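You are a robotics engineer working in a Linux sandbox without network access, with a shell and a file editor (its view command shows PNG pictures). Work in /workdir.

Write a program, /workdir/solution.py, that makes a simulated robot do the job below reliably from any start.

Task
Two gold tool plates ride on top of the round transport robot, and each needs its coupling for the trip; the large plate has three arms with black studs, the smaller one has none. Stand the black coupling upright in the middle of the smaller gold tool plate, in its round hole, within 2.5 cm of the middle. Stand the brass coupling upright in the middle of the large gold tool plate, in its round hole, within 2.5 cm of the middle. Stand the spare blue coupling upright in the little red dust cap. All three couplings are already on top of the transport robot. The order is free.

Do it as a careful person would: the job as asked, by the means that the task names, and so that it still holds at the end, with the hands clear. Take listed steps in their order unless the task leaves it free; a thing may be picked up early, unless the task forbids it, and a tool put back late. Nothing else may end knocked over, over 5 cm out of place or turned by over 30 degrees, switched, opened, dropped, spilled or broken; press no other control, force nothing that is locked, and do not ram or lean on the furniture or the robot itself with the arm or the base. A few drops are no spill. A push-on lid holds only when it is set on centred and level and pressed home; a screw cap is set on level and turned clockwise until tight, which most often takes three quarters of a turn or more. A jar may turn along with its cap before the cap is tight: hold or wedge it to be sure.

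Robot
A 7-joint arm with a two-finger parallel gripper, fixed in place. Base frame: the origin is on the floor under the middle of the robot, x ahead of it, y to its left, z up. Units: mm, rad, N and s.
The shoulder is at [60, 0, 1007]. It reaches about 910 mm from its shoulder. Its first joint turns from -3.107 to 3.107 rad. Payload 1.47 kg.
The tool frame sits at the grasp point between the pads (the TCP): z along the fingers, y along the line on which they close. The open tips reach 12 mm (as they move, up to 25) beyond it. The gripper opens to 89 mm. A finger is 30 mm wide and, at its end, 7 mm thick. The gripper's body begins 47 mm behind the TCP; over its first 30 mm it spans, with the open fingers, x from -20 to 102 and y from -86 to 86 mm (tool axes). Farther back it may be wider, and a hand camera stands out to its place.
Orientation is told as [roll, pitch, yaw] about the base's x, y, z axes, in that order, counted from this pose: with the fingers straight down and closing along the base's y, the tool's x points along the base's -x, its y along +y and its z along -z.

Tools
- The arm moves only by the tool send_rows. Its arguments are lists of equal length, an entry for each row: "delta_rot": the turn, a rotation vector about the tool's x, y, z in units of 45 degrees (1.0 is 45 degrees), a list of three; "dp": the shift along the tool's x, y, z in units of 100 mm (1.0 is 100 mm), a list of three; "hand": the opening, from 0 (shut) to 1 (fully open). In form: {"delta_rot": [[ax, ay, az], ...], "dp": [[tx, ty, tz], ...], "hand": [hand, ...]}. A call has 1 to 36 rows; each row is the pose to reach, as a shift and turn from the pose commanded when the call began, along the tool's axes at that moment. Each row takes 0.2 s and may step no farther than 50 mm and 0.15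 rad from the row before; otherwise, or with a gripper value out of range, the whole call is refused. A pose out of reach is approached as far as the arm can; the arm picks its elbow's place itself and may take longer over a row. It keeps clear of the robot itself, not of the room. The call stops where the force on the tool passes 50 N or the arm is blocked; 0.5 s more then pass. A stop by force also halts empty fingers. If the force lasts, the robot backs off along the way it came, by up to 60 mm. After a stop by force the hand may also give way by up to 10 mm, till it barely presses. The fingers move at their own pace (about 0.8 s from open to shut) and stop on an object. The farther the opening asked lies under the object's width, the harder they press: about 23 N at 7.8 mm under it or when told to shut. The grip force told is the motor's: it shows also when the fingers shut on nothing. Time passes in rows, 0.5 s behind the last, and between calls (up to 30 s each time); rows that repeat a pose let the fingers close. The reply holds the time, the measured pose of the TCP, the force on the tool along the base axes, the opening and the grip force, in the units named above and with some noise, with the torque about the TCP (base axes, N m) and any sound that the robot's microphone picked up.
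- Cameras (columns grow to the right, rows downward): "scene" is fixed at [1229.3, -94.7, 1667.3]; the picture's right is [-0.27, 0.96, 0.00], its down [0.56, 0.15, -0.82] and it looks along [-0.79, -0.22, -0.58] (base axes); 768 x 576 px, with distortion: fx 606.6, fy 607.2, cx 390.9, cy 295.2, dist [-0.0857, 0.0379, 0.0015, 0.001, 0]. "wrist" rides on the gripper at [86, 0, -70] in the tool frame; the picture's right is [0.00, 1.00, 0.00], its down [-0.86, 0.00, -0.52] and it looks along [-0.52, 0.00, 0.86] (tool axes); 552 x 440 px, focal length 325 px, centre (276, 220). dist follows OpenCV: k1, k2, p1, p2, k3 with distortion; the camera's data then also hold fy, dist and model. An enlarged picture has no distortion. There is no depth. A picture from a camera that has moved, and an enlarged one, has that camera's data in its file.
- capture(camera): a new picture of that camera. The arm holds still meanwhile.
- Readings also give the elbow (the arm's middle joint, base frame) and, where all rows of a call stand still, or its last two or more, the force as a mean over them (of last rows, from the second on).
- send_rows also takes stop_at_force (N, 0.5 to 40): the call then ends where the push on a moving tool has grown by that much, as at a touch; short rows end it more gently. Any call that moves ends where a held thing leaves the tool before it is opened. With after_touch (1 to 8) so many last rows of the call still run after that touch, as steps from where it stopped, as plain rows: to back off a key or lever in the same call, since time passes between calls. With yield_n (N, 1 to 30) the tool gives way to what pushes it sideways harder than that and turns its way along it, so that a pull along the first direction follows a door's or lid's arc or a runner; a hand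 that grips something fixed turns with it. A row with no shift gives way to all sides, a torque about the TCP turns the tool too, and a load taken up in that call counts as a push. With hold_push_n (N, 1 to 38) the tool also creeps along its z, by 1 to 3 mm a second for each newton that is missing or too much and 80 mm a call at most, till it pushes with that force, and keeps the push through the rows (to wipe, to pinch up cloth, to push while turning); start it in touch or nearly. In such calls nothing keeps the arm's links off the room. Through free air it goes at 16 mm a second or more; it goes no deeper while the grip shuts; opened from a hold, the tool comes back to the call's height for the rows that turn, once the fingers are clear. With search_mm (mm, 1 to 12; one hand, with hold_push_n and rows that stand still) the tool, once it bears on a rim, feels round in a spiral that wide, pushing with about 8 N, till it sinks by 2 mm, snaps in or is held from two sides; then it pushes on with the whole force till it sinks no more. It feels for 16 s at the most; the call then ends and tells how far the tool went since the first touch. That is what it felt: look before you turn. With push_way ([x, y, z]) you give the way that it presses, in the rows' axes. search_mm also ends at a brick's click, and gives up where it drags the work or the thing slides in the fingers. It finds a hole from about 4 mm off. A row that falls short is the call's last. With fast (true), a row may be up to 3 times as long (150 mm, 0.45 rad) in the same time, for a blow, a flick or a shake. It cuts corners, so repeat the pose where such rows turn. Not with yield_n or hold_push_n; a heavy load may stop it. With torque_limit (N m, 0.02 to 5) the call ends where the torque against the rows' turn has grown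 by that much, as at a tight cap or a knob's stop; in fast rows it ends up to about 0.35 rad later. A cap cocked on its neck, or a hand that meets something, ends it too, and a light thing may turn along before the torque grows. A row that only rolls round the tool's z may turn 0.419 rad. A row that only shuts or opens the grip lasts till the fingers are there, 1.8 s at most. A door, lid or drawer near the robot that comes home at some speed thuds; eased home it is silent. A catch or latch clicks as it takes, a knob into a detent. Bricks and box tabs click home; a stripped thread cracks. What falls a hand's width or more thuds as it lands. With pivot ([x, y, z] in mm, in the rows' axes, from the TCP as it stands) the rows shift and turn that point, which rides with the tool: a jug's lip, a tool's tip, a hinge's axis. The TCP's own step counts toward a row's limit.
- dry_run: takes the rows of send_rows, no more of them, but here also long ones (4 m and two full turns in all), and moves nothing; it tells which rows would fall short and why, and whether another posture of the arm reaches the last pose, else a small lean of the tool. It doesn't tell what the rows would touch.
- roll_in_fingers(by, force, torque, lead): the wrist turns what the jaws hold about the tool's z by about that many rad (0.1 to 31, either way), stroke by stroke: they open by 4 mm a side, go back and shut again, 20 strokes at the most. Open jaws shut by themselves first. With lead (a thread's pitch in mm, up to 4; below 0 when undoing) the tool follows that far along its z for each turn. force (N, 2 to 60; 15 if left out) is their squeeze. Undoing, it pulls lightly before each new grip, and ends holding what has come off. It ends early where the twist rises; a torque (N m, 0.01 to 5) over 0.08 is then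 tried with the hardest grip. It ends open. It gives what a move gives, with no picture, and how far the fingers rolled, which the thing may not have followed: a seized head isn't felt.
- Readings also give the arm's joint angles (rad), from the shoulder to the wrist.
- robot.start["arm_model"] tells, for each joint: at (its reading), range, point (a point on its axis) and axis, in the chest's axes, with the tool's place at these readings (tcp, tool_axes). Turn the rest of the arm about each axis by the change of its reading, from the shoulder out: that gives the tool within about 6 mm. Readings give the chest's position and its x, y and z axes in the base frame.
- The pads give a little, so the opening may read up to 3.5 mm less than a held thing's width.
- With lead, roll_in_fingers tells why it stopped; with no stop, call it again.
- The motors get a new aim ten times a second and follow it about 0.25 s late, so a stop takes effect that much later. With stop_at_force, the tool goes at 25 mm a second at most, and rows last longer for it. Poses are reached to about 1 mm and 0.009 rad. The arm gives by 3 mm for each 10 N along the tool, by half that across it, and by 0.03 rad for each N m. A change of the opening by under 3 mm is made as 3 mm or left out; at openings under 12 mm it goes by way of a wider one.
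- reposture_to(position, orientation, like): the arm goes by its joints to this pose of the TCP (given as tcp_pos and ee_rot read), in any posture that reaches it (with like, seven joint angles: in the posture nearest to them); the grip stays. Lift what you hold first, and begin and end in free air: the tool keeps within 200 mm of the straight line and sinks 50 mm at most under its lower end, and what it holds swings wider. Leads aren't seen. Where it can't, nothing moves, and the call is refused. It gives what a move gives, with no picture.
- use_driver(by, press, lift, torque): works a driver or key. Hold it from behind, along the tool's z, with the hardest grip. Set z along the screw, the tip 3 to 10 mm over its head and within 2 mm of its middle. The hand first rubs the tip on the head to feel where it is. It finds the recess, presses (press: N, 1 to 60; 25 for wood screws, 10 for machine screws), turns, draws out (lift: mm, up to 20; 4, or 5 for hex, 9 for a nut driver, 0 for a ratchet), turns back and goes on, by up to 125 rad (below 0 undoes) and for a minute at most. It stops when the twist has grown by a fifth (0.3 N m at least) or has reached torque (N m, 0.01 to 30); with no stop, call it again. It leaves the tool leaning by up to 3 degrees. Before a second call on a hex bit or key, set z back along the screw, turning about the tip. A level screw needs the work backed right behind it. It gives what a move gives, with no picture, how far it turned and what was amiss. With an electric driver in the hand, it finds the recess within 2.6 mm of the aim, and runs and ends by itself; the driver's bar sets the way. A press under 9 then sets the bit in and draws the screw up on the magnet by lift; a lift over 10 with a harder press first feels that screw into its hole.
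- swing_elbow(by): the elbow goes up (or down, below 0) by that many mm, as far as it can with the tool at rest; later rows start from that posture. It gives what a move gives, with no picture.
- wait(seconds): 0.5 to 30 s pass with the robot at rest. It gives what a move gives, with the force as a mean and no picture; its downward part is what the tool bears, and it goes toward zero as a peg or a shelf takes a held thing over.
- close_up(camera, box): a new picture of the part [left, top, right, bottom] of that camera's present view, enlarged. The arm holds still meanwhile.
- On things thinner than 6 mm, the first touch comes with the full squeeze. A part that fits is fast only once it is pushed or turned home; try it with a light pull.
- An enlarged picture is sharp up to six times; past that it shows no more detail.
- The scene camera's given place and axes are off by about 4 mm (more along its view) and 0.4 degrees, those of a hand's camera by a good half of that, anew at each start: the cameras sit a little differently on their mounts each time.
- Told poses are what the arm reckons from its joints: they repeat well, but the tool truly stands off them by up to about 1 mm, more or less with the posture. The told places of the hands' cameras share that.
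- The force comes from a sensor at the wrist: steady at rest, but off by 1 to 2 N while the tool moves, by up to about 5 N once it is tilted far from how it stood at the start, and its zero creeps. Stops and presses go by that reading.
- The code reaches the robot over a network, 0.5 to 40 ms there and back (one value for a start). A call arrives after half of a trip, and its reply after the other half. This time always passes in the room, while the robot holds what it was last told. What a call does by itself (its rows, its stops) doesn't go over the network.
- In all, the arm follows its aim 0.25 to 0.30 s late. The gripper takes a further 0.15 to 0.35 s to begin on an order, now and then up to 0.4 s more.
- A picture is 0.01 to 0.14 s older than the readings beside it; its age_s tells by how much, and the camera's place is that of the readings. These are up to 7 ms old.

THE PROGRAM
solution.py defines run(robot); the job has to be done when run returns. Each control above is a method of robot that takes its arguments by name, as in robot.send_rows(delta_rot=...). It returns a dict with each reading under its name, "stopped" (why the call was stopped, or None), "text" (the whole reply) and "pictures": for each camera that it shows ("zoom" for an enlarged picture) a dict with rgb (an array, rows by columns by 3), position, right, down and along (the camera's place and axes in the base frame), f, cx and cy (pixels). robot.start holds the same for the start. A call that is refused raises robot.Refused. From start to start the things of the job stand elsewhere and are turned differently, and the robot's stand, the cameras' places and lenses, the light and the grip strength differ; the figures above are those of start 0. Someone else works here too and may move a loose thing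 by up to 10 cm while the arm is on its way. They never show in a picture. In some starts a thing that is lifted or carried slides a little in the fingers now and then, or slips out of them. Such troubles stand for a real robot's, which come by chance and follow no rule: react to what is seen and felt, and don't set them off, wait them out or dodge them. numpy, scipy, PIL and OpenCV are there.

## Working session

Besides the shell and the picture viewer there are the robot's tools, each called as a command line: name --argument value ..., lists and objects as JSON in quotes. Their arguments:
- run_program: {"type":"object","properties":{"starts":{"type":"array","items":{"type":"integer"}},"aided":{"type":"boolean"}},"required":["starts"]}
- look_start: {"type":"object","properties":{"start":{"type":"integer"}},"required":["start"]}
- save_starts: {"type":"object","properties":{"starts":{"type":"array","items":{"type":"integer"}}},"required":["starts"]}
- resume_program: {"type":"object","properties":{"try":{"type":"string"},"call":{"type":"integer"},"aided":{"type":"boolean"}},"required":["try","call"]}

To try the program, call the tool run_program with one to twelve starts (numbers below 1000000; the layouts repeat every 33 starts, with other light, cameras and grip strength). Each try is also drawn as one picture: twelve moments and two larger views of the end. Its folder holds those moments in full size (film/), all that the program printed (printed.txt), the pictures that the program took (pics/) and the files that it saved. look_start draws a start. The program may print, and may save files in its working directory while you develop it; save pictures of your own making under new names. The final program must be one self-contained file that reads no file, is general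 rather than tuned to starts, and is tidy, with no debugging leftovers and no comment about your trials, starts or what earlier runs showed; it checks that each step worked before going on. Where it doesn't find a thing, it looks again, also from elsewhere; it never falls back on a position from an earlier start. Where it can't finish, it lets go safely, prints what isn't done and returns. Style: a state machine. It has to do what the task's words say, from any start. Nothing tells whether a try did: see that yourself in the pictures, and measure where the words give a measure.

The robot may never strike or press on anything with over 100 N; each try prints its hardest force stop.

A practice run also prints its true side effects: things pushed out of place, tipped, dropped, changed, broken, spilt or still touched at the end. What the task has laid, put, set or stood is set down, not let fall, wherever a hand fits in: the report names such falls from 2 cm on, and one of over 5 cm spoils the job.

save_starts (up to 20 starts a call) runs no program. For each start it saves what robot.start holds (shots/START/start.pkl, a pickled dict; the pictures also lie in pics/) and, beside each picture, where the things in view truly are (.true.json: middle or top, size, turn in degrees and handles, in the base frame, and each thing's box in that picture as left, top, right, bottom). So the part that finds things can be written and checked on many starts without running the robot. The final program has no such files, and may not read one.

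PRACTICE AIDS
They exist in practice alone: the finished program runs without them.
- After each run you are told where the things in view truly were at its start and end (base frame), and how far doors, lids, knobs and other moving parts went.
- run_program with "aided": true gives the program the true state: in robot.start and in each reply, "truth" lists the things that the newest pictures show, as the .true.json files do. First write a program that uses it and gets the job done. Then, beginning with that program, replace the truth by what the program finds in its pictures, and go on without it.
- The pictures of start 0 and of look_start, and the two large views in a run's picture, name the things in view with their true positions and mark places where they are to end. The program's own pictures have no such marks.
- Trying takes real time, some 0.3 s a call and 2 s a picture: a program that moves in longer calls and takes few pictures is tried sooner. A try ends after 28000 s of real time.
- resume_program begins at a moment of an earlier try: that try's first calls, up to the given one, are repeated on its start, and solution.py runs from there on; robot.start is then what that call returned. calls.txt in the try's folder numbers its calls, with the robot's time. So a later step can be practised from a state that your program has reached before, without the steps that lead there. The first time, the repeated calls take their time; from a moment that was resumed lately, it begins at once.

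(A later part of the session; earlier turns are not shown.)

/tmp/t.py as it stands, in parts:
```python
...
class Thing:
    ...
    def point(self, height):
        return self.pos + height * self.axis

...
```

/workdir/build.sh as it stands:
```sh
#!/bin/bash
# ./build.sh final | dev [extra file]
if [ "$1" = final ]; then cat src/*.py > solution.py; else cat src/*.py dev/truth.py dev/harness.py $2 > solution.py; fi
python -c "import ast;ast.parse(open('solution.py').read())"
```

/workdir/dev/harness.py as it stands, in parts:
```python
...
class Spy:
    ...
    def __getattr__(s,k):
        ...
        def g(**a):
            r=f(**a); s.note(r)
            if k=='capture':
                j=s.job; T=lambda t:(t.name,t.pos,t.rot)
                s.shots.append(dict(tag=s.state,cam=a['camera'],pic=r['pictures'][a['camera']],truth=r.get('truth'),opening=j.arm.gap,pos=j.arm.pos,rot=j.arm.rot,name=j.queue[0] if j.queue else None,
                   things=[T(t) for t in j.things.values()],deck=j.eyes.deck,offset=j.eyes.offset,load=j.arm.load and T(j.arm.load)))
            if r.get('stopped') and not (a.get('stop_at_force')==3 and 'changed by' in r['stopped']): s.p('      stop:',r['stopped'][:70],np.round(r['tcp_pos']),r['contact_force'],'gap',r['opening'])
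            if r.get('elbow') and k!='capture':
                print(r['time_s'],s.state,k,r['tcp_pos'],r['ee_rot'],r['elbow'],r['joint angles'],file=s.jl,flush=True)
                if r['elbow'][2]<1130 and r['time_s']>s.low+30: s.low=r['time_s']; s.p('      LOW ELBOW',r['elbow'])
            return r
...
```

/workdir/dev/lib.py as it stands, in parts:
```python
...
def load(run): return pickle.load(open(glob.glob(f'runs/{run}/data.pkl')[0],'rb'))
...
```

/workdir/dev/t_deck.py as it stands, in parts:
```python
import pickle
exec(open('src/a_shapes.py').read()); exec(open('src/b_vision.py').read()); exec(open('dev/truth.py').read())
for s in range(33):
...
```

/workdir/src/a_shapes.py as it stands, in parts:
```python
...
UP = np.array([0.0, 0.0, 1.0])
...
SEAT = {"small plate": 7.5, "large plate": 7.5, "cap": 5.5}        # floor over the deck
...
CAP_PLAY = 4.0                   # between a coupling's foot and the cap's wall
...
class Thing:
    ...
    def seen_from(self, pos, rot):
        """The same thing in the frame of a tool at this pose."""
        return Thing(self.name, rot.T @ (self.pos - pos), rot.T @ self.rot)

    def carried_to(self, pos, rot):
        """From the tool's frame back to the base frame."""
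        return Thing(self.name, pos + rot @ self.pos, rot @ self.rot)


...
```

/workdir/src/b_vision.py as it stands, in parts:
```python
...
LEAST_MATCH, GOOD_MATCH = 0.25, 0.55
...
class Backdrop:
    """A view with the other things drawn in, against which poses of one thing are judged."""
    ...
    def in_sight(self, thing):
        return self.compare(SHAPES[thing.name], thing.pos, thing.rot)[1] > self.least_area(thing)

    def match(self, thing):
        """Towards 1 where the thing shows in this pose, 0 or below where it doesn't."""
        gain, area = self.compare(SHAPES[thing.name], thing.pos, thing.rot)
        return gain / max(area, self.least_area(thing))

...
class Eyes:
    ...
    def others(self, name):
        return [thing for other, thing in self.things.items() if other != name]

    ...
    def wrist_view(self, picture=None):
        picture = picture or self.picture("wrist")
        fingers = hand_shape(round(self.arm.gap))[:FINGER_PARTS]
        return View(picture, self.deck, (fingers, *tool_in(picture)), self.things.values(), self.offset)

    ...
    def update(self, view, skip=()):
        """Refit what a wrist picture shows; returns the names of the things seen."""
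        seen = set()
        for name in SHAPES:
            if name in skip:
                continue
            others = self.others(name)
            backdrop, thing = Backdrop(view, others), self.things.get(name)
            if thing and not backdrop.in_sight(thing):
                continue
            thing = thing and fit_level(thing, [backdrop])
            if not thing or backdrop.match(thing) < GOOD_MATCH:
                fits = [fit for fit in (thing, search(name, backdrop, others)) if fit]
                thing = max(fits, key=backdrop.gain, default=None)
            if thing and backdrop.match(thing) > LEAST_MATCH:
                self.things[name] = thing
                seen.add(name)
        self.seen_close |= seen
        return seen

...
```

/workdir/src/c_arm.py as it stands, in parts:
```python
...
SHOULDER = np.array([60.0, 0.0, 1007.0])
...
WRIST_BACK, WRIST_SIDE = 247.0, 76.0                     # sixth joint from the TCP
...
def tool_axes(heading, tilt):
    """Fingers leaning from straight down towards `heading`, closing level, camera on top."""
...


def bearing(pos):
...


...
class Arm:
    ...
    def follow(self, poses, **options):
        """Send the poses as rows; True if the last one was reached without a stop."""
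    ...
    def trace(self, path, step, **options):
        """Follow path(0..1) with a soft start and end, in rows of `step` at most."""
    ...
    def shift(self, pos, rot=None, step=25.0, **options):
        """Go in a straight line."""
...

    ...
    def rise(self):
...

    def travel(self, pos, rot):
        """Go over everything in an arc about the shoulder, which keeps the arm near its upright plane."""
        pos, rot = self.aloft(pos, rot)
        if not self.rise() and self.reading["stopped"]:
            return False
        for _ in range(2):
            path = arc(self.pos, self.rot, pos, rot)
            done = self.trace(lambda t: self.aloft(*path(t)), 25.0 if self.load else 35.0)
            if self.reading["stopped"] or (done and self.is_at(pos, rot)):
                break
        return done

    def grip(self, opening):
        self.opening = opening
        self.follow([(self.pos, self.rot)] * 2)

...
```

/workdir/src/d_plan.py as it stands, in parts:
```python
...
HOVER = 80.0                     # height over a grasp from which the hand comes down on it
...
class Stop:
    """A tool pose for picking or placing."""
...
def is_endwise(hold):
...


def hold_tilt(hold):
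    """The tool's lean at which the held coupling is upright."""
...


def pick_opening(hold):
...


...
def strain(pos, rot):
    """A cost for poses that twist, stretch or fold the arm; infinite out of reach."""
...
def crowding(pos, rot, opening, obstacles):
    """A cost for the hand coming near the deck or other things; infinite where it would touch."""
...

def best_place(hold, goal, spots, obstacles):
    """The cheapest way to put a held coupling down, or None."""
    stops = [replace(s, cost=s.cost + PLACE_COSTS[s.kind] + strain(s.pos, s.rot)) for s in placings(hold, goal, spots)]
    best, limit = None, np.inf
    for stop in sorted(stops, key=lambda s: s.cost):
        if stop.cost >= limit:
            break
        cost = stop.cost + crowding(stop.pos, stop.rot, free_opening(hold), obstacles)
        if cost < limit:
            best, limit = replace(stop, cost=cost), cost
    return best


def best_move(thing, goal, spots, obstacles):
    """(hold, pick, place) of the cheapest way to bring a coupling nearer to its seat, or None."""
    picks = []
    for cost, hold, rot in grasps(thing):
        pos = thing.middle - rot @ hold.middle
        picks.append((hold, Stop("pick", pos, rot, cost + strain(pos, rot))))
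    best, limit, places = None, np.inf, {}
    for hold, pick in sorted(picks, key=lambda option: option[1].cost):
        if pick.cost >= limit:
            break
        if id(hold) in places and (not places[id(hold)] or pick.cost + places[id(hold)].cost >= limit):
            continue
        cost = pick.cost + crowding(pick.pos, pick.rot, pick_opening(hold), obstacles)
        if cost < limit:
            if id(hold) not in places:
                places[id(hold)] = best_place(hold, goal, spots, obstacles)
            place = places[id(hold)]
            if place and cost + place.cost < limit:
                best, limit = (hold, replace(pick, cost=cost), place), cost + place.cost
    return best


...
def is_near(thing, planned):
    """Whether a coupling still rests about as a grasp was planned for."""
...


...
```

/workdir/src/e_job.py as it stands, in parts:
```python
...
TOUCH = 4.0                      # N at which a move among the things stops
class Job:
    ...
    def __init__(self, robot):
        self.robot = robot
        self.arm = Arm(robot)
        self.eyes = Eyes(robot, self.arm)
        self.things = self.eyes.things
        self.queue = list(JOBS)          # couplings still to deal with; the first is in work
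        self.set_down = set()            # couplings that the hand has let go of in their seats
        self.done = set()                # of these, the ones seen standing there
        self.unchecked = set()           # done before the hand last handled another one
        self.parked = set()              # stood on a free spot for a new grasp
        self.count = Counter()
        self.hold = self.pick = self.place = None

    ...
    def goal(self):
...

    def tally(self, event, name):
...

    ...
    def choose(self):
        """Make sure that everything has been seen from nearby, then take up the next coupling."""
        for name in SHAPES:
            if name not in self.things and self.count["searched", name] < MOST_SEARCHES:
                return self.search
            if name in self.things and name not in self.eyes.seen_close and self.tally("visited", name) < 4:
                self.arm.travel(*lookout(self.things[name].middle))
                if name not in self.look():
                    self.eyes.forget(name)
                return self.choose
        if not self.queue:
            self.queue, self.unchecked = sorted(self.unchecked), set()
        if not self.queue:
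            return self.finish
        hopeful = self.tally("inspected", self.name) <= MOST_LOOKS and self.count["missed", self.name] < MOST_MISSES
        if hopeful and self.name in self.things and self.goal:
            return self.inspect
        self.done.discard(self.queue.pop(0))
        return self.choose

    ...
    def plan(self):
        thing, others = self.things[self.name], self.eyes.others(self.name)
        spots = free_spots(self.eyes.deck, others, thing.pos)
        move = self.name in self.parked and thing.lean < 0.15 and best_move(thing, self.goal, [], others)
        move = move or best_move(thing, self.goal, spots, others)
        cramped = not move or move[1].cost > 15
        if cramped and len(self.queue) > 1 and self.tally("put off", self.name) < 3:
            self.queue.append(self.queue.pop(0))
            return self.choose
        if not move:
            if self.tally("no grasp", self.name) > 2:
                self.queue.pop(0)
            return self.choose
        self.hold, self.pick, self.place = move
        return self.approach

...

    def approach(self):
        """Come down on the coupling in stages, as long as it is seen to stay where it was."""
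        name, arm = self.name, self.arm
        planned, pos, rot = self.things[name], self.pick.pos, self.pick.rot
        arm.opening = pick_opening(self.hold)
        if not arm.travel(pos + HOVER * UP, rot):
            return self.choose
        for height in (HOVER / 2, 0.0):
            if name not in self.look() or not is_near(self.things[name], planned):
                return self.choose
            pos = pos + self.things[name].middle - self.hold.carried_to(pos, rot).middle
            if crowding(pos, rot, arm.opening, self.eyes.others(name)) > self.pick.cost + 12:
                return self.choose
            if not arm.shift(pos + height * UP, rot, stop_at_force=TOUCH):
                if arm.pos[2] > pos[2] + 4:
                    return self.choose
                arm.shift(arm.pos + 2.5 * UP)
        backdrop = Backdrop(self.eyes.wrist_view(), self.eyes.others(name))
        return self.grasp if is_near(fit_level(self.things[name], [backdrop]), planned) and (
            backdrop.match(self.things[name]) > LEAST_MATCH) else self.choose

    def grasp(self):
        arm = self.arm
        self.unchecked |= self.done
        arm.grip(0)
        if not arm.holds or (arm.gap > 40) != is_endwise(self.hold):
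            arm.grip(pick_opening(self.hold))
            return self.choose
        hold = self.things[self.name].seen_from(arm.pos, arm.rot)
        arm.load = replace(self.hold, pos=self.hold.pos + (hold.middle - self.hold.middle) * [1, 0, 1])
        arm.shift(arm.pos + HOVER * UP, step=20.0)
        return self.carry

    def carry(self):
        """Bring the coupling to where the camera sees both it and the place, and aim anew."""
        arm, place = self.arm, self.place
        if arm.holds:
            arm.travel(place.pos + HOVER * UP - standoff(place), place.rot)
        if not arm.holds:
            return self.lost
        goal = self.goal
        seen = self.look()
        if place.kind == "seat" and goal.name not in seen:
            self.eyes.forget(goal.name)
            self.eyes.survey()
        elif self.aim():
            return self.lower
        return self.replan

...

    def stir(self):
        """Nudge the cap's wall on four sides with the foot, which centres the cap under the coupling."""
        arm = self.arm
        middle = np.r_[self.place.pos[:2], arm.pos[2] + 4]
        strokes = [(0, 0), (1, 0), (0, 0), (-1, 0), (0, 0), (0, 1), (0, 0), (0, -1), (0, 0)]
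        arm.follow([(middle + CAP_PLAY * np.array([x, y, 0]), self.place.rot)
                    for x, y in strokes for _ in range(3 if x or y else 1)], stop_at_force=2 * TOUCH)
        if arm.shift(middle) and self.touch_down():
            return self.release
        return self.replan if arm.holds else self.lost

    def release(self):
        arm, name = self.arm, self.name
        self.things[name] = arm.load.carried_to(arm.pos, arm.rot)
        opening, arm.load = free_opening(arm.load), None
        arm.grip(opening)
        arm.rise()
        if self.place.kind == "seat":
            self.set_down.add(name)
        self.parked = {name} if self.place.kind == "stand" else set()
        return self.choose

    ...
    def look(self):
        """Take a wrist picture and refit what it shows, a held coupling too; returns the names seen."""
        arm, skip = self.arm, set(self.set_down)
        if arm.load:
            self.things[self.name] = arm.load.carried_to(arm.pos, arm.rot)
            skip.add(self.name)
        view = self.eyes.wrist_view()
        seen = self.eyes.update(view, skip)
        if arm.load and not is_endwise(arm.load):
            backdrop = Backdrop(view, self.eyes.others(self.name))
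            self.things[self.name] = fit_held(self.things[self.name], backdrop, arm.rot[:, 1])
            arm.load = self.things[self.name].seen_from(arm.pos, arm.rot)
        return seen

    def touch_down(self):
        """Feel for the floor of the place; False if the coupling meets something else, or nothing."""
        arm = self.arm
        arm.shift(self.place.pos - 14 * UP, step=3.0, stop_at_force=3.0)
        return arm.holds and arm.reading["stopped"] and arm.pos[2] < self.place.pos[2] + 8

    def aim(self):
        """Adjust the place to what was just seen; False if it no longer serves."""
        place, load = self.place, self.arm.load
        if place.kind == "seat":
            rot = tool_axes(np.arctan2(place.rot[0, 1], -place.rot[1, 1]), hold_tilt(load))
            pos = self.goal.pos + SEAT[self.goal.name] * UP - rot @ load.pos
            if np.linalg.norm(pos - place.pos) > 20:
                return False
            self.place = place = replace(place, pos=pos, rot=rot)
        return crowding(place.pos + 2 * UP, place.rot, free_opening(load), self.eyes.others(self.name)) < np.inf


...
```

```bash
cd /workdir; python - <<'E'
p='src/c_arm.py'; s=open(p).read()
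s=s.replace('''                break
        return done

''','''                break
        self.lift_elbow()
        return done

    def lift_elbow(self):
        """Swing the elbow back up if it has drifted out of the arm's upright plane."""
        heading = bearing(self.pos - WRIST_BACK * self.rot[:, 2])
        if abs((self.reading["elbow"] - SHOULDER) @ [-np.sin(heading), np.cos(heading), 0]) > 55:
            try:
                self.reading = self.robot.swing_elbow(by=300)
            except self.robot.Refused:
                pass

''')
open(p,'w').write(s)

p='src/d_plan.py'; s=open(p).read()
s=s.replace('''def best_move(thing, goal, spots, obstacles):''','''def best_move(thing, goal, spots, obstacles, failed):''')
s=s.replace('''        picks.append((hold, Stop("pick", pos, rot, cost + strain(pos, rot))))''','''        cost += 4 * sum(np.trace(rot.T @ tried.rot) > 2.85 and np.linalg.norm(pos - tried.pos) < 25 for tried in failed)
        picks.append((hold, Stop("pick", pos, rot, cost + strain(pos, rot))))''')
open(p,'w').write(s)

p='src/e_job.py'; s=open(p).read()
s=s.replace('''        self.count = Counter()
''','''        self.failed = []                 # picks that came to nothing
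        self.count = Counter()
''')
s=s.replace('best_move(thing, self.goal, [], others)','best_move(thing, self.goal, [], others, self.failed)')
s=s.replace('best_move(thing, self.goal, spots, others)','best_move(thing, self.goal, spots, others, self.failed)')
old=s[s.index('    def approach(self):'):s.index('    def carry(self):')]
new='''    def approach(self):
        """Come down on the coupling in stages, as long as it is seen to stay where it was."""
        name, arm = self.name, self.arm
        planned, pos, rot = self.things[name], self.pick.pos, self.pick.rot
        arm.opening = pick_opening(self.hold)
        if not arm.travel(pos + HOVER * UP, rot):
            return self.retreat
        for height in (HOVER / 2, 0.0):
            if name in self.look().missed or not is_near(self.things[name], planned):
                return self.choose
            pos = pos + self.things[name].middle - self.hold.carried_to(pos, rot).middle
            if crowding(pos, rot, arm.opening, self.eyes.others(name)) > self.pick.cost + 12:
                return self.retreat
            if not arm.shift(pos + height * UP, rot, stop_at_force=TOUCH):
                if arm.pos[2] > pos[2] + 4:
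                    return self.retreat
                arm.shift(arm.pos + 2.5 * UP)
        backdrop, thing = Backdrop(self.eyes.wrist_view(), self.eyes.others(name)), self.things[name]
        return self.retreat if backdrop.in_sight(thing) and backdrop.match(thing) < LEAST_MATCH else self.grasp

    def grasp(self):
        arm = self.arm
        self.unchecked |= self.done
        arm.grip(0)
        if not arm.holds or (arm.gap > 40) != is_endwise(self.hold):
            arm.grip(pick_opening(self.hold))
            return self.retreat
        hold = self.things[self.name].seen_from(arm.pos, arm.rot)
        arm.load = replace(self.hold, pos=self.hold.pos + (hold.middle - self.hold.middle) * [1, 0, 1])
        arm.shift(arm.pos + HOVER * UP, step=20.0)
        return self.carry

    def retreat(self):
        """The pick came to nothing: get clear, and prefer another one next time."""
        self.failed.append(self.pick)
        self.arm.rise()
        return self.choose

'''
s=s.replace(old,new)
s=s.replace('''            if name in self.look().missed or not is_near(self.things[name], planned):
                return self.choose
''','''            if self.look().get(name) is False or not is_near(self.things[name], planned):
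                return self.retreat
''')
s=s.replace('''                if name not in self.look():
''','''                if not self.look().get(name):
''')
s=s.replace('''goal.name not in seen:''','''not seen.get(goal.name):''')
s=s.replace('''a held coupling too; returns the names seen."""''','''a held coupling too; tells which things in sight were seen."""''')
old=s[s.index('    def stir(self):'):s.index('    def release(self):')]
new='''    def stir(self):
        """Nudge the cap's wall on four sides with the foot, which centres the cap under the coupling."""
        arm = self.arm
        strokes = [(0, 0), (1, 0), (0, 0), (-1, 0), (0, 0), (0, 1), (0, 0), (0, -1), (0, 0)]
        felt = arm.pos[2]
        arm.shift(arm.pos + 4 * UP)
        self.look()
        self.place = upright_at(self.things[self.name].pos - 4 * UP, arm.load, self.place)
        middle, rot = self.place.pos + 4 * UP, self.place.rot
        if arm.holds and arm.shift(middle, rot):
            arm.follow([(middle + CAP_PLAY * np.array([x, y, 0]), rot)
                        for x, y in strokes for _ in range(3 if x or y else 1)], stop_at_force=2 * TOUCH)
        if arm.holds and arm.shift(middle) and self.touch_down():
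            sits_higher = arm.pos[2] > felt + 0.9
            return self.stir if sits_higher and self.tally("stirred", self.name) % 4 else self.release
        return self.replan if arm.holds else self.lost

'''
s=s.replace(old,new)
s=s.replace('''            rot = tool_axes(np.arctan2(place.rot[0, 1], -place.rot[1, 1]), hold_tilt(load))
            pos = self.goal.pos + SEAT[self.goal.name] * UP - rot @ load.pos
            if np.linalg.norm(pos - place.pos) > 20:
                return False
            self.place = place = replace(place, pos=pos, rot=rot)
''','''            place = upright_at(self.goal.pos + SEAT[self.goal.name] * UP, load, place)
            if np.linalg.norm(place.pos - self.place.pos) > 20:
                return False
            self.place = place
''')
s=s.replace("arm.shift(self.place.pos - 14 * UP, step=3.0, stop_at_force=3.0)","arm.shift(self.place.pos - 14 * UP, step=1.5, stop_at_force=2.5)")
open(p,'w').write(s)

p='src/d_plan.py'; s=open(p).read()
s=s.replace('''def best_place(''','''def upright_at(foot, hold, like):
    """The stop, headed like another one, at which the held coupling stands with its foot at a point."""
    rot = tool_axes(np.arctan2(like.rot[0, 1], -like.rot[1, 1]), hold_tilt(hold))
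    return replace(like, pos=foot - rot @ hold.pos, rot=rot)


def best_place(''')
open(p,'w').write(s)

p='src/b_vision.py'; s=open(p).read()
s=s.replace('''        """Refit what a wrist picture shows; returns the names of the things seen."""
        seen = set()
''','''        """Refit what a wrist picture shows; tells for each thing that should show whether it does."""
        seen = {}
''')
s=s.replace('''            if thing and backdrop.match(thing) > LEAST_MATCH:
                self.things[name] = thing
                seen.add(name)
        self.seen_close |= seen
        return seen''','''            seen[name] = bool(thing and backdrop.match(thing) > LEAST_MATCH)
            if seen[name]:
                self.things[name] = thing
                self.seen_close.add(name)
        return seen''')
open(p,'w').write(s)
p='dev/harness.py'; s=open(p).read()
s=s.replace("a.get('stop_at_force')==3","a.get('stop_at_force')==2.5").replace("r['stopped'][:70],np.round(r['tcp_pos']),r['contact_force'],'gap',r['opening']","'SLIP' if 'left the tool' in r['stopped'] else r['stopped'][:70],np.round(r['tcp_pos']),r['contact_force'],'gap',r['opening']")
open(p,'w').write(s)
E
sed -i 's/best_move(\(.*\),obs)/best_move(\1,obs,[])/' dev/t_plan.py; grep -n "best_move" dev/*.py; ./build.sh dev
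cat > sum.sh <<'E'
#!/bin/bash
n=${1:-$(ls runs | tail -1 | cut -c1-3)}
for d in runs/${n}_*; do f=$d/log.txt; echo "$(basename $d) $(grep 'report>' $f | cut -d' ' -f1) slip$(grep -c SLIP $f) slid$(grep -c SLID $f) retreat$(grep -c ' retreat>' $f) replan$(grep -c ' replan>' $f) feel$(grep -c ' feel>' $f) stir$(grep -c ' stir>' $f) search$(grep -c ' search>' $f) stop$(grep 'stop:' $f | grep -vc SLIP) low$(grep -c LOW $f) err$(grep -c Error $f) $(grep RESULT $f | tr -d "'")"; done
E
chmod +x sum.sh
```

```text
dev/t_plan.py:10:            obs=[w for k,w in W.items() if k!=n]; m=best_move(W[n],W[g],free_spots(deck,obs,W[n].pos),obs,[])
dev/t_plan.py:19:        m=best_move(th,W[JOBS[n]],free_spots(deck,obs,c),obs,[])
```

run_program --starts '[0,1,6,8,13,14,15,16,17,18,19,20]' --aided true

```text
start 0: the program ran to its end; ended at 155 s after 110 calls; force stops 0; side effects: none; picture: runs/017_start0/film.png
truly, at the start (base frame, mm): black coupling middle [530.0, -201.0, 1067.0], turned -119.0 degrees; tool plate middle [780.0, -301.0, 1070.0], turned 45.0 degrees; brass coupling middle [348.0, -497.0, 1067.0], turned -37.0 degrees; large tool plate middle [566.0, -543.0, 1070.0], turned 7.0 degrees; blue coupling middle [412.0, -346.0, 1067.0], turned -87.0 degrees; dust cap top [606.0, -199.0, 1044.0], turned 71.0 degrees
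truly, at the end (base frame, mm): black coupling middle [775.0, -308.0, 1075.0], turned -124.0 degrees; tool plate middle [780.0, -301.0, 1070.0], turned 45.0 degrees; brass coupling middle [576.0, -544.0, 1075.0], turned -36.0 degrees; large tool plate middle [566.0, -543.0, 1070.0], turned 7.0 degrees; blue coupling middle [607.0, -200.0, 1073.0], turned -64.0 degrees; dust cap top [606.0, -200.0, 1044.0], turned 72.0 degrees; dust cap middle [606.0, -200.0, 1049.0], turned 72.0 degrees
truly, parts that move: transport robot stop button slides from 0 (shut) to 8 (open) mm: 0 at the start, 0 to 0 on the way, 0 at the end; transport robot power switch turns from 0 (shut) to 90 (open) degrees: 90 at the start, 90 to 90 on the way, 90 at the end; load booking button slides from 0 (shut) to 4 (open) mm: -0 at the start, -0 to -0 on the way, -0 at the end
All three couplings stand in their places.

start 1: the program ran to its end; ended at 308 s after 196 calls; force stops 0; side effects: none; picture: runs/017_start1/film.png
truly, at the start (base frame, mm): black coupling middle [354.0, 414.0, 1067.0], turned 60.0 degrees; tool plate middle [608.0, 557.0, 1070.0], turned -112.0 degrees; brass coupling middle [717.0, 91.0, 1067.0], turned -176.0 degrees; large tool plate middle [733.0, 299.0, 1070.0], turned 160.0 degrees; blue coupling middle [509.0, 89.0, 1067.0], turned 148.0 degrees; dust cap top [493.0, 244.0, 1044.0], turned -93.0 degrees; dust cap middle [493.0, 244.0, 1049.0], turned -93.0 degrees
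truly, at the end (base frame, mm): black coupling middle [611.0, 565.0, 1075.0], turned -74.0 degrees; tool plate middle [608.0, 557.0, 1070.0], turned -112.0 degrees; brass coupling middle [724.0, 303.0, 1075.0], turned -140.0 degrees; large tool plate middle [733.0, 299.0, 1070.0], turned 160.0 degrees; blue coupling middle [494.0, 245.0, 1073.0], turned 90.0 degrees; dust cap top [494.0, 245.0, 1044.0], turned -94.0 degrees; dust cap middle [494.0, 245.0, 1049.0], turned -94.0 degrees
truly, parts that move: transport robot stop button slides from 0 (shut) to 8 (open) mm: 0 at the start, 0 to 0 on the way, 0 at the end; transport robot power switch turns from 0 (shut) to 90 (open) degrees: 90 at the start, 90 to 90 on the way, 90 at the end
All three couplings stand in their places.

start 6: the program ran to its end; ended at 148 s after 106 calls; force stops 0; side effects: none; picture: runs/017_start6/film.png
truly, at the start (base frame, mm): black coupling middle [239.0, -364.0, 1067.0], turned 56.0 degrees; tool plate middle [409.0, -682.0, 1070.0], turned 114.0 degrees; brass coupling middle [53.0, -510.0, 1067.0], turned -112.0 degrees; large tool plate middle [114.0, -833.0, 1070.0], turned -17.0 degrees; blue coupling middle [203.0, -494.0, 1067.0], turned 130.0 degrees; dust cap top [257.0, -608.0, 1044.0], turned -44.0 degrees; dust cap middle [257.0, -608.0, 1049.0], turned -44.0 degrees
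truly, at the end (base frame, mm): black coupling middle [413.0, -688.0, 1075.0], turned 42.0 degrees; tool plate middle [409.0, -682.0, 1070.0], turned 114.0 degrees; brass coupling middle [123.0, -836.0, 1075.0], turned -112.0 degrees; large tool plate middle [114.0, -833.0, 1070.0], turned -17.0 degrees; blue coupling middle [257.0, -608.0, 1073.0], turned 132.0 degrees; dust cap top [257.0, -609.0, 1044.0], turned -44.0 degrees; dust cap middle [257.0, -609.0, 1049.0], turned -44.0 degrees
truly, parts that move: transport robot stop button slides from 0 (shut) to 8 (open) mm: 0 at the start, 0 to 0 on the way, 0 at the end; transport robot power switch turns from 0 (shut) to 90 (open) degrees: 90 at the start, 90 to 90 on the way, 90 at the end
All three couplings stand in their places.

start 8: the program ran to its end; ended at 209 s after 133 calls; force stops 0; side effects: none; picture: runs/017_start8/film.png
truly, at the start (base frame, mm): black coupling middle [566.0, -189.0, 1067.0], turned 82.0 degrees; tool plate middle [766.0, -131.0, 1070.0], turned -10.0 degrees; brass coupling middle [414.0, -50.0, 1067.0], turned -10.0 degrees; large tool plate middle [775.0, -385.0, 1070.0], turned 162.0 degrees; blue coupling middle [498.0, -147.0, 1067.0], turned -148.0 degrees; dust cap top [586.0, -113.0, 1044.0], turned -161.0 degrees
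truly, at the end (base frame, mm): black coupling middle [759.0, -128.0, 1075.0], turned 110.0 degrees; tool plate middle [766.0, -131.0, 1070.0], turned -10.0 degrees; brass coupling middle [767.0, -381.0, 1075.0], turned -34.0 degrees; large tool plate middle [775.0, -385.0, 1070.0], turned 162.0 degrees; blue coupling middle [587.0, -114.0, 1073.0], turned -142.0 degrees; dust cap top [586.0, -113.0, 1044.0], turned -161.0 degrees; dust cap middle [586.0, -113.0, 1049.0], turned -161.0 degrees
truly, parts that move: transport robot stop button slides from 0 (shut) to 8 (open) mm: 0 at the start, 0 to 0 on the way, 0 at the end; transport robot power switch turns from 0 (shut) to 90 (open) degrees: 90 at the start, 90 to 90 on the way, 90 at the end; load booking button slides from 0 (shut) to 4 (open) mm: -0 at the start, -0 to -0 on the way, -0 at the end
All three couplings stand in their places.

start 13: the program ran to its end; ended at 188 s after 120 calls; force stops 0; side effects: none; picture: runs/017_start13/film.png
truly, at the start (base frame, mm): black coupling middle [692.0, -115.0, 1067.0], turned -52.0 degrees; tool plate middle [729.0, -477.0, 1070.0], turned -42.0 degrees; brass coupling middle [553.0, -140.0, 1067.0], turned 44.0 degrees; large tool plate middle [406.0, -274.0, 1070.0], turned 48.0 degrees; blue coupling middle [524.0, -14.0, 1067.0], turned 67.0 degrees; dust cap top [615.0, -89.0, 1044.0], turned -153.0 degrees
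truly, at the end (base frame, mm): black coupling middle [722.0, -472.0, 1075.0], turned 141.0 degrees; tool plate middle [729.0, -477.0, 1070.0], turned -42.0 degrees; brass coupling middle [412.0, -266.0, 1075.0], turned -27.0 degrees; large tool plate middle [406.0, -274.0, 1070.0], turned 48.0 degrees; blue coupling middle [615.0, -90.0, 1073.0], turned 59.0 degrees; dust cap top [615.0, -89.0, 1044.0], turned -153.0 degrees; dust cap middle [615.0, -89.0, 1049.0], turned -153.0 degrees
truly, parts that move: transport robot stop button slides from 0 (shut) to 8 (open) mm: 0 at the start, 0 to 0 on the way, 0 at the end; transport robot power switch turns from 0 (shut) to 90 (open) degrees: 90 at the start, 90 to 90 on the way, 90 at the end
All three couplings stand in their places.

start 14: the program ran to its end; ended at 140 s after 97 calls; force stops 0; side effects: none; picture: runs/017_start14/film.png
truly, at the start (base frame, mm): black coupling middle [467.0, -215.0, 1067.0], turned -78.0 degrees; tool plate middle [802.0, -243.0, 1070.0], turned 81.0 degrees; brass coupling middle [440.0, -526.0, 1067.0], turned 70.0 degrees; large tool plate middle [572.0, -516.0, 1070.0], turned 90.0 degrees; blue coupling middle [575.0, -67.0, 1067.0], turned 116.0 degrees; dust cap top [423.0, -156.0, 1044.0], turned -20.0 degrees; dust cap middle [423.0, -156.0, 1049.0], turned -20.0 degrees
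truly, at the end (base frame, mm): black coupling middle [801.0, -251.0, 1075.0], turned -68.0 degrees; tool plate middle [802.0, -243.0, 1070.0], turned 81.0 degrees; brass coupling middle [572.0, -508.0, 1075.0], turned 105.0 degrees; large tool plate middle [572.0, -516.0, 1070.0], turned 90.0 degrees; blue coupling middle [424.0, -156.0, 1073.0], turned 101.0 degrees; dust cap top [424.0, -156.0, 1044.0], turned -20.0 degrees; dust cap middle [424.0, -156.0, 1049.0], turned -20.0 degrees
truly, parts that move: transport robot power switch turns from 0 (shut) to 90 (open) degrees: 90 at the start, 90 to 90 on the way, 90 at the end; load booking button slides from 0 (shut) to 4 (open) mm: -0 at the start, -0 to -0 on the way, -0 at the end; transport robot stop button slides from 0 (shut) to 8 (open) mm: 0 at the start, 0 to 0 on the way, 0 at the end
All three couplings stand in their places.

start 15: the program ran to its end; ended at 152 s after 102 calls; force stops 0; side effects: none; picture: runs/017_start15/film.png
truly, at the start (base frame, mm): black coupling middle [275.0, -433.0, 1067.0], turned -38.0 degrees; tool plate middle [621.0, -625.0, 1070.0], turned -82.0 degrees; brass coupling middle [146.0, -796.0, 1067.0], turned 116.0 degrees; large tool plate middle [324.0, -764.0, 1070.0], turned -145.0 degrees; blue coupling middle [139.0, -547.0, 1067.0], turned -95.0 degrees; dust cap top [304.0, -549.0, 1044.0], turned 37.0 degrees; dust cap middle [304.0, -549.0, 1049.0], turned 37.0 degrees; transport robot stop button middle [451.0, -246.0, 975.0], slid to 0.0 (shut 0.0, open 8.0)
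truly, at the end (base frame, mm): black coupling middle [620.0, -617.0, 1075.0], turned -1.0 degrees; tool plate middle [621.0, -625.0, 1070.0], turned -82.0 degrees; brass coupling middle [317.0, -769.0, 1075.0], turned 127.0 degrees; large tool plate middle [324.0, -764.0, 1070.0], turned -145.0 degrees; blue coupling middle [306.0, -549.0, 1073.0], turned -81.0 degrees; dust cap top [306.0, -549.0, 1044.0], turned 37.0 degrees; dust cap middle [306.0, -549.0, 1049.0], turned 37.0 degrees
truly, parts that move: transport robot stop button slides from 0 (shut) to 8 (open) mm: 0 at the start, 0 to 0 on the way, 0 at the end; transport robot power switch turns from 0 (shut) to 90 (open) degrees: 90 at the start, 90 to 90 on the way, 90 at the end
All three couplings stand in their places.

start 16: the program ran to its end; ended at 146 s after 97 calls; force stops 0; side effects: none; picture: runs/017_start16/film.png
truly, at the start (base frame, mm): black coupling middle [712.0, -284.0, 1067.0], turned 2.0 degrees; tool plate middle [542.0, -628.0, 1070.0], turned 98.0 degrees; brass coupling middle [594.0, -174.0, 1067.0], turned -177.0 degrees; large tool plate middle [386.0, -350.0, 1070.0], turned -20.0 degrees; blue coupling middle [402.0, -195.0, 1067.0], turned 173.0 degrees; dust cap top [752.0, -165.0, 1044.0], turned 85.0 degrees; transport robot power switch middle [338.0, -73.0, 835.0], turned to 90.0 degrees (shut 0.0, open 90.0); load booking button middle [287.0, -124.0, 835.0], slid to -0.0 (shut 0.0, open 4.0)
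truly, at the end (base frame, mm): black coupling middle [544.0, -636.0, 1075.0], turned -58.0 degrees; tool plate middle [542.0, -628.0, 1070.0], turned 98.0 degrees; brass coupling middle [395.0, -354.0, 1075.0], turned 144.0 degrees; large tool plate middle [386.0, -350.0, 1070.0], turned -20.0 degrees; blue coupling middle [752.0, -165.0, 1073.0], turned -170.0 degrees; dust cap top [752.0, -166.0, 1044.0], turned 86.0 degrees; dust cap middle [752.0, -166.0, 1049.0], turned 86.0 degrees
truly, parts that move: transport robot power switch turns from 0 (shut) to 90 (open) degrees: 90 at the start, 90 to 90 on the way, 90 at the end; load booking button slides from 0 (shut) to 4 (open) mm: -0 at the start, -0 to -0 on the way, -0 at the end; transport robot stop button slides from 0 (shut) to 8 (open) mm: 0 at the start, 0 to 0 on the way, 0 at the end
All three couplings stand in their places.

start 17: the program ran to its end; ended at 151 s after 110 calls; force stops 0; side effects: none; picture: runs/017_start17/film.png
truly, at the start (base frame, mm): black coupling middle [497.0, 127.0, 1067.0], turned -61.0 degrees; tool plate middle [747.0, 410.0, 1070.0], turned 48.0 degrees; brass coupling middle [635.0, -49.0, 1067.0], turned -45.0 degrees; large tool plate middle [746.0, 75.0, 1070.0], turned 43.0 degrees; blue coupling middle [464.0, 233.0, 1067.0], turned 146.0 degrees; dust cap top [374.0, 134.0, 1044.0], turned 61.0 degrees; dust cap middle [374.0, 134.0, 1049.0], turned 61.0 degrees
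truly, at the end (base frame, mm): black coupling middle [741.0, 403.0, 1075.0], turned -53.0 degrees; tool plate middle [747.0, 410.0, 1070.0], turned 48.0 degrees; brass coupling middle [753.0, 80.0, 1075.0], turned -33.0 degrees; large tool plate middle [746.0, 75.0, 1070.0], turned 43.0 degrees; blue coupling middle [373.0, 133.0, 1073.0], turned 139.0 degrees; dust cap top [374.0, 133.0, 1044.0], turned 61.0 degrees; dust cap middle [374.0, 133.0, 1049.0], turned 61.0 degrees
truly, parts that move: transport robot power switch turns from 0 (shut) to 90 (open) degrees: 90 at the start, 90 to 90 on the way, 90 at the end; load booking button slides from 0 (shut) to 4 (open) mm: -0 at the start, -0 to -0 on the way, -0 at the end; transport robot stop button slides from 0 (shut) to 8 (open) mm: 0 at the start, 0 to 0 on the way, 0 at the end
All three couplings stand in their places.

start 18: the program ran to its end; ended at 235 s after 146 calls; force stops 0; side effects: none; picture: runs/017_start18/film.png
truly, at the start (base frame, mm): black coupling middle [546.0, 627.0, 1067.0], turned -167.0 degrees; tool plate middle [671.0, 450.0, 1070.0], turned 13.0 degrees; brass coupling middle [284.0, 264.0, 1067.0], turned 56.0 degrees; large tool plate middle [460.0, 224.0, 1070.0], turned 169.0 degrees; blue coupling middle [531.0, 459.0, 1067.0], turned -109.0 degrees; dust cap top [418.0, 658.0, 1044.0], turned -146.0 degrees; transport robot power switch middle [173.0, 238.0, 835.0], turned to 90.0 degrees (shut 0.0, open 90.0)
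truly, at the end (base frame, mm): black coupling middle [676.0, 536.0, 1075.0], turned -163.0 degrees; tool plate middle [683.0, 536.0, 1070.0], turned 11.0 degrees; brass coupling middle [453.0, 226.0, 1075.0], turned 51.0 degrees; large tool plate middle [460.0, 224.0, 1070.0], turned 169.0 degrees; blue coupling middle [419.0, 658.0, 1073.0], turned -91.0 degrees; dust cap top [419.0, 658.0, 1044.0], turned -147.0 degrees; dust cap middle [419.0, 658.0, 1049.0], turned -147.0 degrees
truly, parts that move: transport robot power switch turns from 0 (shut) to 90 (open) degrees: 90 at the start, 90 to 90 on the way, 90 at the end; transport robot stop button slides from 0 (shut) to 8 (open) mm: 0 at the start, 0 to 0 on the way, 0 at the end
All three couplings stand in their places.

start 19: the program ran to its end; ended at 395 s after 245 calls; force stops 0; side effects: none; picture: runs/017_start19/film.png
truly, at the start (base frame, mm): black coupling middle [271.0, -368.0, 1067.0], turned -114.0 degrees; tool plate middle [360.0, -616.0, 1070.0], turned 156.0 degrees; brass coupling middle [220.0, -439.0, 1067.0], turned -120.0 degrees; large tool plate middle [189.0, -819.0, 1070.0], turned 110.0 degrees; blue coupling middle [441.0, -501.0, 1067.0], turned 174.0 degrees; dust cap top [243.0, -314.0, 1044.0], turned 125.0 degrees; dust cap middle [243.0, -314.0, 1049.0], turned 125.0 degrees
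truly, at the end (base frame, mm): black coupling middle [367.0, -620.0, 1075.0], turned -70.0 degrees; tool plate middle [360.0, -616.0, 1070.0], turned 156.0 degrees; brass coupling middle [190.0, -803.0, 1075.0], turned -136.0 degrees; large tool plate middle [196.0, -806.0, 1070.0], turned 115.0 degrees; blue coupling middle [243.0, -313.0, 1073.0], turned -59.0 degrees; dust cap top [243.0, -313.0, 1044.0], turned 125.0 degrees; dust cap middle [243.0, -313.0, 1049.0], turned 125.0 degrees
truly, parts that move: transport robot stop button slides from 0 (shut) to 8 (open) mm: 0 at the start, 0 to 0 on the way, 0 at the end
All three couplings stand in their places.

start 20: the program ran to its end; ended at 136 s after 96 calls; force stops 0; side effects: none; picture: runs/017_start20/film.png
truly, at the start (base frame, mm): black coupling middle [414.0, 139.0, 1067.0], turned -59.0 degrees; tool plate middle [634.0, 508.0, 1070.0], turned 127.0 degrees; brass coupling middle [622.0, -10.0, 1067.0], turned 167.0 degrees; large tool plate middle [822.0, 167.0, 1070.0], turned 94.0 degrees; blue coupling middle [491.0, 375.0, 1067.0], turned 19.0 degrees; dust cap top [458.0, 284.0, 1044.0], turned -7.0 degrees; dust cap middle [458.0, 284.0, 1049.0], turned -7.0 degrees
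truly, at the end (base frame, mm): black coupling middle [639.0, 502.0, 1075.0], turned -38.0 degrees; tool plate middle [634.0, 508.0, 1070.0], turned 127.0 degrees; brass coupling middle [821.0, 175.0, 1075.0], turned -179.0 degrees; large tool plate middle [822.0, 167.0, 1070.0], turned 94.0 degrees; blue coupling middle [459.0, 283.0, 1073.0], turned 13.0 degrees; dust cap top [459.0, 283.0, 1044.0], turned -8.0 degrees; dust cap middle [459.0, 283.0, 1049.0], turned -8.0 degrees
truly, parts that move: transport robot power switch turns from 0 (shut) to 90 (open) degrees: 90 at the start, 90 to 90 on the way, 90 at the end; transport robot stop button slides from 0 (shut) to 8 (open) mm: 0 at the start, 0 to 0 on the way, 0 at the end; load booking button slides from 0 (shut) to 4 (open) mm: -0 at the start, -0 to -0 on the way, -0 at the end
All three couplings stand in their places.
```

```bash
cd /workdir; ./sum.sh
```

```text
017_start0 155s slip1 slid2 retreat0 replan0 feel0 stir1 search0 stop0 low0 err0 RESULT [(black, 0.9, 1075.0, 0), (brass, 1.9, 1075.0, 0), (blue, 1.0, 1073.0, 0)]
017_start1 308s slip5 slid0 retreat0 replan0 feel0 stir1 search0 stop0 low0 err0 RESULT [(black, 0.3, 1075.0, 0), (brass, 0.5, 1075.0, 0), (blue, 0.0, 1073.0, 0)]
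017_start13 188s slip1 slid0 retreat1 replan0 feel0 stir1 search0 stop0 low0 err0 RESULT [(black, 0.5, 1075.0, 0), (brass, 1.3, 1075.0, 0), (blue, 1.0, 1073.0, 0)]
017_start14 140s slip0 slid0 retreat0 replan0 feel0 stir1 search0 stop0 low0 err0 RESULT [(black, 0.7, 1075.0, 0), (brass, 1.5, 1075.0, 0), (blue, 0.0, 1073.0, 0)]
017_start15 152s slip0 slid0 retreat0 replan0 feel0 stir1 search0 stop0 low0 err0 RESULT [(black, 0.9, 1075.0, 0), (brass, 1.0, 1075.0, 0), (blue, 0.0, 1073.0, 0)]
017_start16 146s slip0 slid0 retreat0 replan0 feel0 stir1 search0 stop0 low0 err0 RESULT [(black, 0.6, 1075.0, 0), (brass, 0.5, 1075.0, 0), (blue, 1.0, 1073.0, 0)]
017_start17 151s slip0 slid0 retreat1 replan0 feel0 stir1 search0 stop0 low0 err0 RESULT [(black, 0.6, 1075.0, 0), (brass, 1.3, 1075.0, 0), (blue, 1.0, 1073.0, 0)]
017_start18 235s slip2 slid0 retreat0 replan0 feel0 stir1 search0 stop0 low0 err0 RESULT [(black, 2.6, 1075.0, 0), (brass, 2.3, 1075.0, 0), (blue, 0.0, 1073.0, 0)]
017_start19 395s slip4 slid0 retreat1 replan0 feel0 stir1 search2 stop0 low1 err0 RESULT [(black, 1.5, 1075.0, 0), (brass, 6.2, 1075.0, 0), (blue, 0.0, 1073.0, 0)]
017_start20 136s slip0 slid0 retreat0 replan0 feel0 stir1 search0 stop0 low0 err0 RESULT [(black, 0.9, 1075.0, 0), (brass, 1.6, 1075.0, 0), (blue, 0.0, 1073.0, 0)]
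017_start6 148s slip0 slid0 retreat0 replan0 feel0 stir1 search0 stop0 low0 err0 RESULT [(black, 1.7, 1075.0, 0), (brass, 0.1, 1075.0, 0), (blue, 1.0, 1073.0, 0)]
017_start8 209s slip1 slid0 retreat0 replan0 feel0 stir1 search0 stop0 low0 err0 RESULT [(black, 2.6, 1075.0, 0), (brass, 1.2, 1075.0, 0), (blue, 1.4, 1073.0, 0)]
```

```bash
cd /workdir; grep -B2 -A1 " retreat>" runs/017_start1[37]/log.txt | cut -d/ -f3 | cut -c1-150; echo; grep -v "release>\|grasp>" runs/017_start19/log.txt | cut -c1-160 | head -64
```

```text
log.txt-83s #17 plan>approach cpu0 t10 pick 0 [  0. -10.   0.] seat 1 [ -0. -10.  -0.]
log.txt-90s #19 approach>retreat cpu1 brass@[ 497 -158 1068] e[-1.3  0.4  0. ] lean 0
log.txt:91s #19 retreat>choose cpu0 brass@[ 497 -158 1068] e[5.7 3.4 0. ] lean 0
log.txt-96s #21 inspect>plan cpu3 brass@[ 490 -161 1068] e[-1.2 -0.1  0. ] lean 0
--
log.txt-16s #3 plan>approach cpu1 t45 pick 2 [  0. -45.   0.] seat 7 [ -4. -45.  -5.]
log.txt-22s #5 approach>retreat cpu1 black@[ 510  182 1068] e[-0.7 -1.4  0. ] lean 0
log.txt:23s #5 retreat>choose cpu0 black@[ 510  182 1068] e[-0.7 -1.4  0. ] lean 0
log.txt-27s #7 inspect>plan cpu2 black@[ 511  182 1065] e[-0.2 -0.5 -2.6] lean 1

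7s #0 begin>choose cpu4 off [-1.6 -0.6 -0.1] large plate e[-0.8  0.4] small plate e[-2.3  0.3] cap e[-0.9  0.5]
13s #2 inspect>plan cpu2 black@[ 270 -368 1068] e[-1.1 -0.1  0. ] lean 0/0
13s #2 plan>approach cpu1 t30 pick 1 [  0. -30.  -0.] seat 2 [ -5. -30. -10.]
20s #4 approach>retreat cpu1 black@[ 441 -348 1054] e[255.8 -12.3 -13. ] lean 87/0 az 146
22s #4 retreat>choose cpu0 black@[ 441 -348 1054] e[255.8 -12.3 -13. ] lean 87/0 az 146
30s #7 inspect>choose cpu3 black:-
30s #8 search>choose cpu2 black@[ 212 -718 1068] e[  27.2 -382.     0. ] lean 0/0
37s #9 choose>choose cpu0 black@[ 197 -725 1068] e[  12.2 -389.4    0. ] lean 0/0
44s #12 inspect>plan cpu5 black@[ 197 -727 1068] e[  12.4 -390.6    0. ] lean 0/0
44s #12 plan>choose cpu1 black@[ 197 -727 1068] e[  12.4 -390.6    0. ] lean 0/0
53s #14 inspect>plan cpu1 brass@[ 219 -439 1068] e[-1.   0.1  0. ] lean 0/0
53s #14 plan>approach cpu1 t55 pick 2 [ -0. -55.  -0.] seat 5 [  5. -55.   5.]
64s #17 approach>grasp cpu2 brass@[ 219 -439 1068] e[-1.2  0.4  0. ] lean 0/0
      stop: SLIP [ 216. -428. 1177.] [0.1, 0.0, 0.9] gap 0.0
67s #17 carry>lost cpu0 brass@[ 219 -439 1068] e[58.8 55.4 12. ] lean 0/85 large plate e[ 4.8 -8.1]
69s #18 lost>choose cpu2 brass@[ 155 -498 1054] e[-0.8  0.6 -1. ] lean 87/85 az -138
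76s #20 inspect>plan cpu2 brass@[ 155 -499 1054] e[-1.4  0.3 -1. ] lean 87/85 az -136
76s #20 plan>approach cpu5 t70 pick 3 [ 14.  10. -55.] stand 16 [  0. -70.   0.]
92s #23 approach>grasp cpu1 brass@[ 156 -498 1054] e[-0.3  0.8 -1. ] lean 87/85 az -138
99s #24 carry>lower cpu1 brass@[ 174 -497 1148] e[ 0.5 -0.2  0. ] lean 0/2 large plate e[-1.7  2.5]
111s #25 lower>release cpu1 brass@[ 174 -497 1096] e[ 0.5 -0.2 27. ] lean 0/2 large plate e[-1.2  0.9] touch 0.2
118s #27 inspect>plan cpu2 brass@[ 172 -497 1068] e[-1.7  0.5  0. ] lean 0/0
118s #27 plan>approach cpu1 t55 pick 2 [ -0. -55.  -0.] seat 5 [  5. -55.   5.]
127s #30 approach>grasp cpu1 brass@[ 173 -497 1068] e[-1.3  1.   0. ] lean 0/0
      stop: SLIP [ 172. -579. 1180.] [-0.1, -0.2, 1.2] gap 0.0
132s #30 carry>lost cpu0 brass@[ 173 -497 1068] e[ 9.7 10.  12. ] lean 0/87 large plate e[ 8.  -8.6]
134s #31 lost>choose cpu1 brass@[ 163 -506 1054] e[-1.1  0.5 -1. ] lean 87/85 az 112
139s #33 inspect>plan cpu2 brass@[ 163 -506 1054] e[-1.1  0.8 -1. ] lean 87/85 az 112
139s #33 plan>approach cpu3 t-30 pick 3 [ 11. -56.  11.] stand 17 [ 26.  16. -59.]
151s #36 approach>grasp cpu1 brass@[ 163 -506 1054] e[-0.8  0.7 -1. ] lean 87/85 az 111
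158s #37 carry>lower cpu0 brass@[ 162 -459 1148] e[0.5 0.1 1. ] lean 0/2 large plate e[ 1.6 -8. ]
168s #38 lower>release cpu0 brass@[ 162 -459 1096] e[-0.5  1.1 27. ] lean 0/2 large plate e[ 1.6 -8. ] touch 1.9
178s #40 inspect>plan cpu2 brass@[ 162 -458 1068] e[-1.1  0.6  0. ] lean 0/0
178s #40 plan>approach cpu1 t55 pick 2 [  0. -55.   0.] seat 5 [  5. -55.   5.]
188s #43 approach>grasp cpu2 brass@[ 162 -458 1068] e[-1.1  0.8  0. ] lean 0/0
194s #44 carry>lower cpu0 brass@[ 167 -734 1155] e[0.8 1.2 1.5] lean 0/2 large plate e[-1.4  1.1]
204s #45 lower>release cpu0 brass@[ 185 -809 1103] e[ 0.6  0.2 26.5] lean 0/1 large plate e[-1.2  1.1] touch 1.2
212s #47 inspect>choose cpu1 brass@[ 183 -809 1075] e[-1.7  0.8 -0.5] lean 0/0
217s #49 inspect>plan cpu2 blue@[ 440 -501 1068] e[-0.6  0.4  0. ] lean 0/0
217s #49 plan>approach cpu0 t15 pick 1 [  0. -15.  -0.] seat 1 [ -0. -15.  -0.]
226s #52 approach>grasp cpu1 blue@[ 440 -500 1068] e[-1.2  0.9  0. ] lean 0/0
      stop: SLIP [ 308. -380. 1178.] [-0.2, 0.0, 0.3] gap 0.0
232s #52 carry>lost cpu0 blue@[ 440 -500 1068] e[ 127.8 -102.1   12. ] lean 0/86 cap e[-0.8  0.1]
234s #53 lost>choose cpu0 blue@[ 312 -397 1054] e[-1.4  0.2 -1. ] lean 87/85 az -39
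239s #55 inspect>plan cpu2 blue@[ 312 -397 1054] e[-1.2  0.3 -1. ] lean 87/85 az 141
239s #55 plan>approach cpu2 t65 pick 5 [   7.  -21. -160.] seat 5 [  0. -65.   0.]
256s #58 approach>grasp cpu2 blue@[ 313 -398 1054] e[ 0.4 -0.6 -1. ] lean 87/85 az 141
      LOW ELBOW [-11.2, 289.1, 990.0]
268s #59 carry>lower cpu1 blue@[ 184 -214 1153] e[ 0.3  0.3 -0.5] lean 0/2 cap e[-0.6  0.6]
280s #60 lower>stir cpu0 blue@[ 242 -313 1101] e[-0.6 -0.4 26.5] lean 0/2 cap e[-1.5  0.6] touch 1.0
289s #61 stir>release cpu1 blue@[ 243 -313 1078] e[-0.  -0.3  3.5] lean 0/2 touch 0.1
298s #63 inspect>choose cpu0 blue@[ 243 -312 1073] e[-0.5  0.5 -0.5] lean 0/0
308s #66 inspect>plan cpu6 black@[ 198 -727 1068] e[  12.6 -390.7    0. ] lean 0/0
308s #66 plan>choose cpu1 black@[ 198 -727 1068] e[  12.6 -390.7    0. ] lean 0/0
319s #69 inspect>plan cpu4 black@[ 197 -726 1068] e[  12.5 -390.3    0. ] lean 0/0
319s #69 plan>approach cpu1 t70 pick 28 [-64. -28. -66.] seat 13 [-66. -22. -71.]
330s #72 approach>grasp cpu1 black@[ 197 -726 1068] e[  12.5 -390.3    0. ] lean 0/0
      stop: SLIP [ 212. -717. 1172.] [0.7, 0.2, 0.7] gap 0.0
333s #72 carry>lost cpu0 black@[ 197 -726 1068] e[  12.5 -390.3    0. ] lean 0/0 small plate e[-1.8  0.1]
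335s #73 lost>choose cpu1 black:-
335s #74 search>choose cpu1 black@[ 204 -329 1068] e[19.   7.1  0. ] lean 0/0
342s #75 choose>choose cpu0 black@[ 184 -335 1068] e[-1.2  0.8  0. ] lean 0/0
347s #77 inspect>plan cpu2 black@[ 184 -335 1068] e[-1.3  0.9  0. ] lean 0/0
347s #77 plan>approach cpu1 t30 pick 4 [-23. -19. -50.] seat 3 [ -8. -29. -15.]
```

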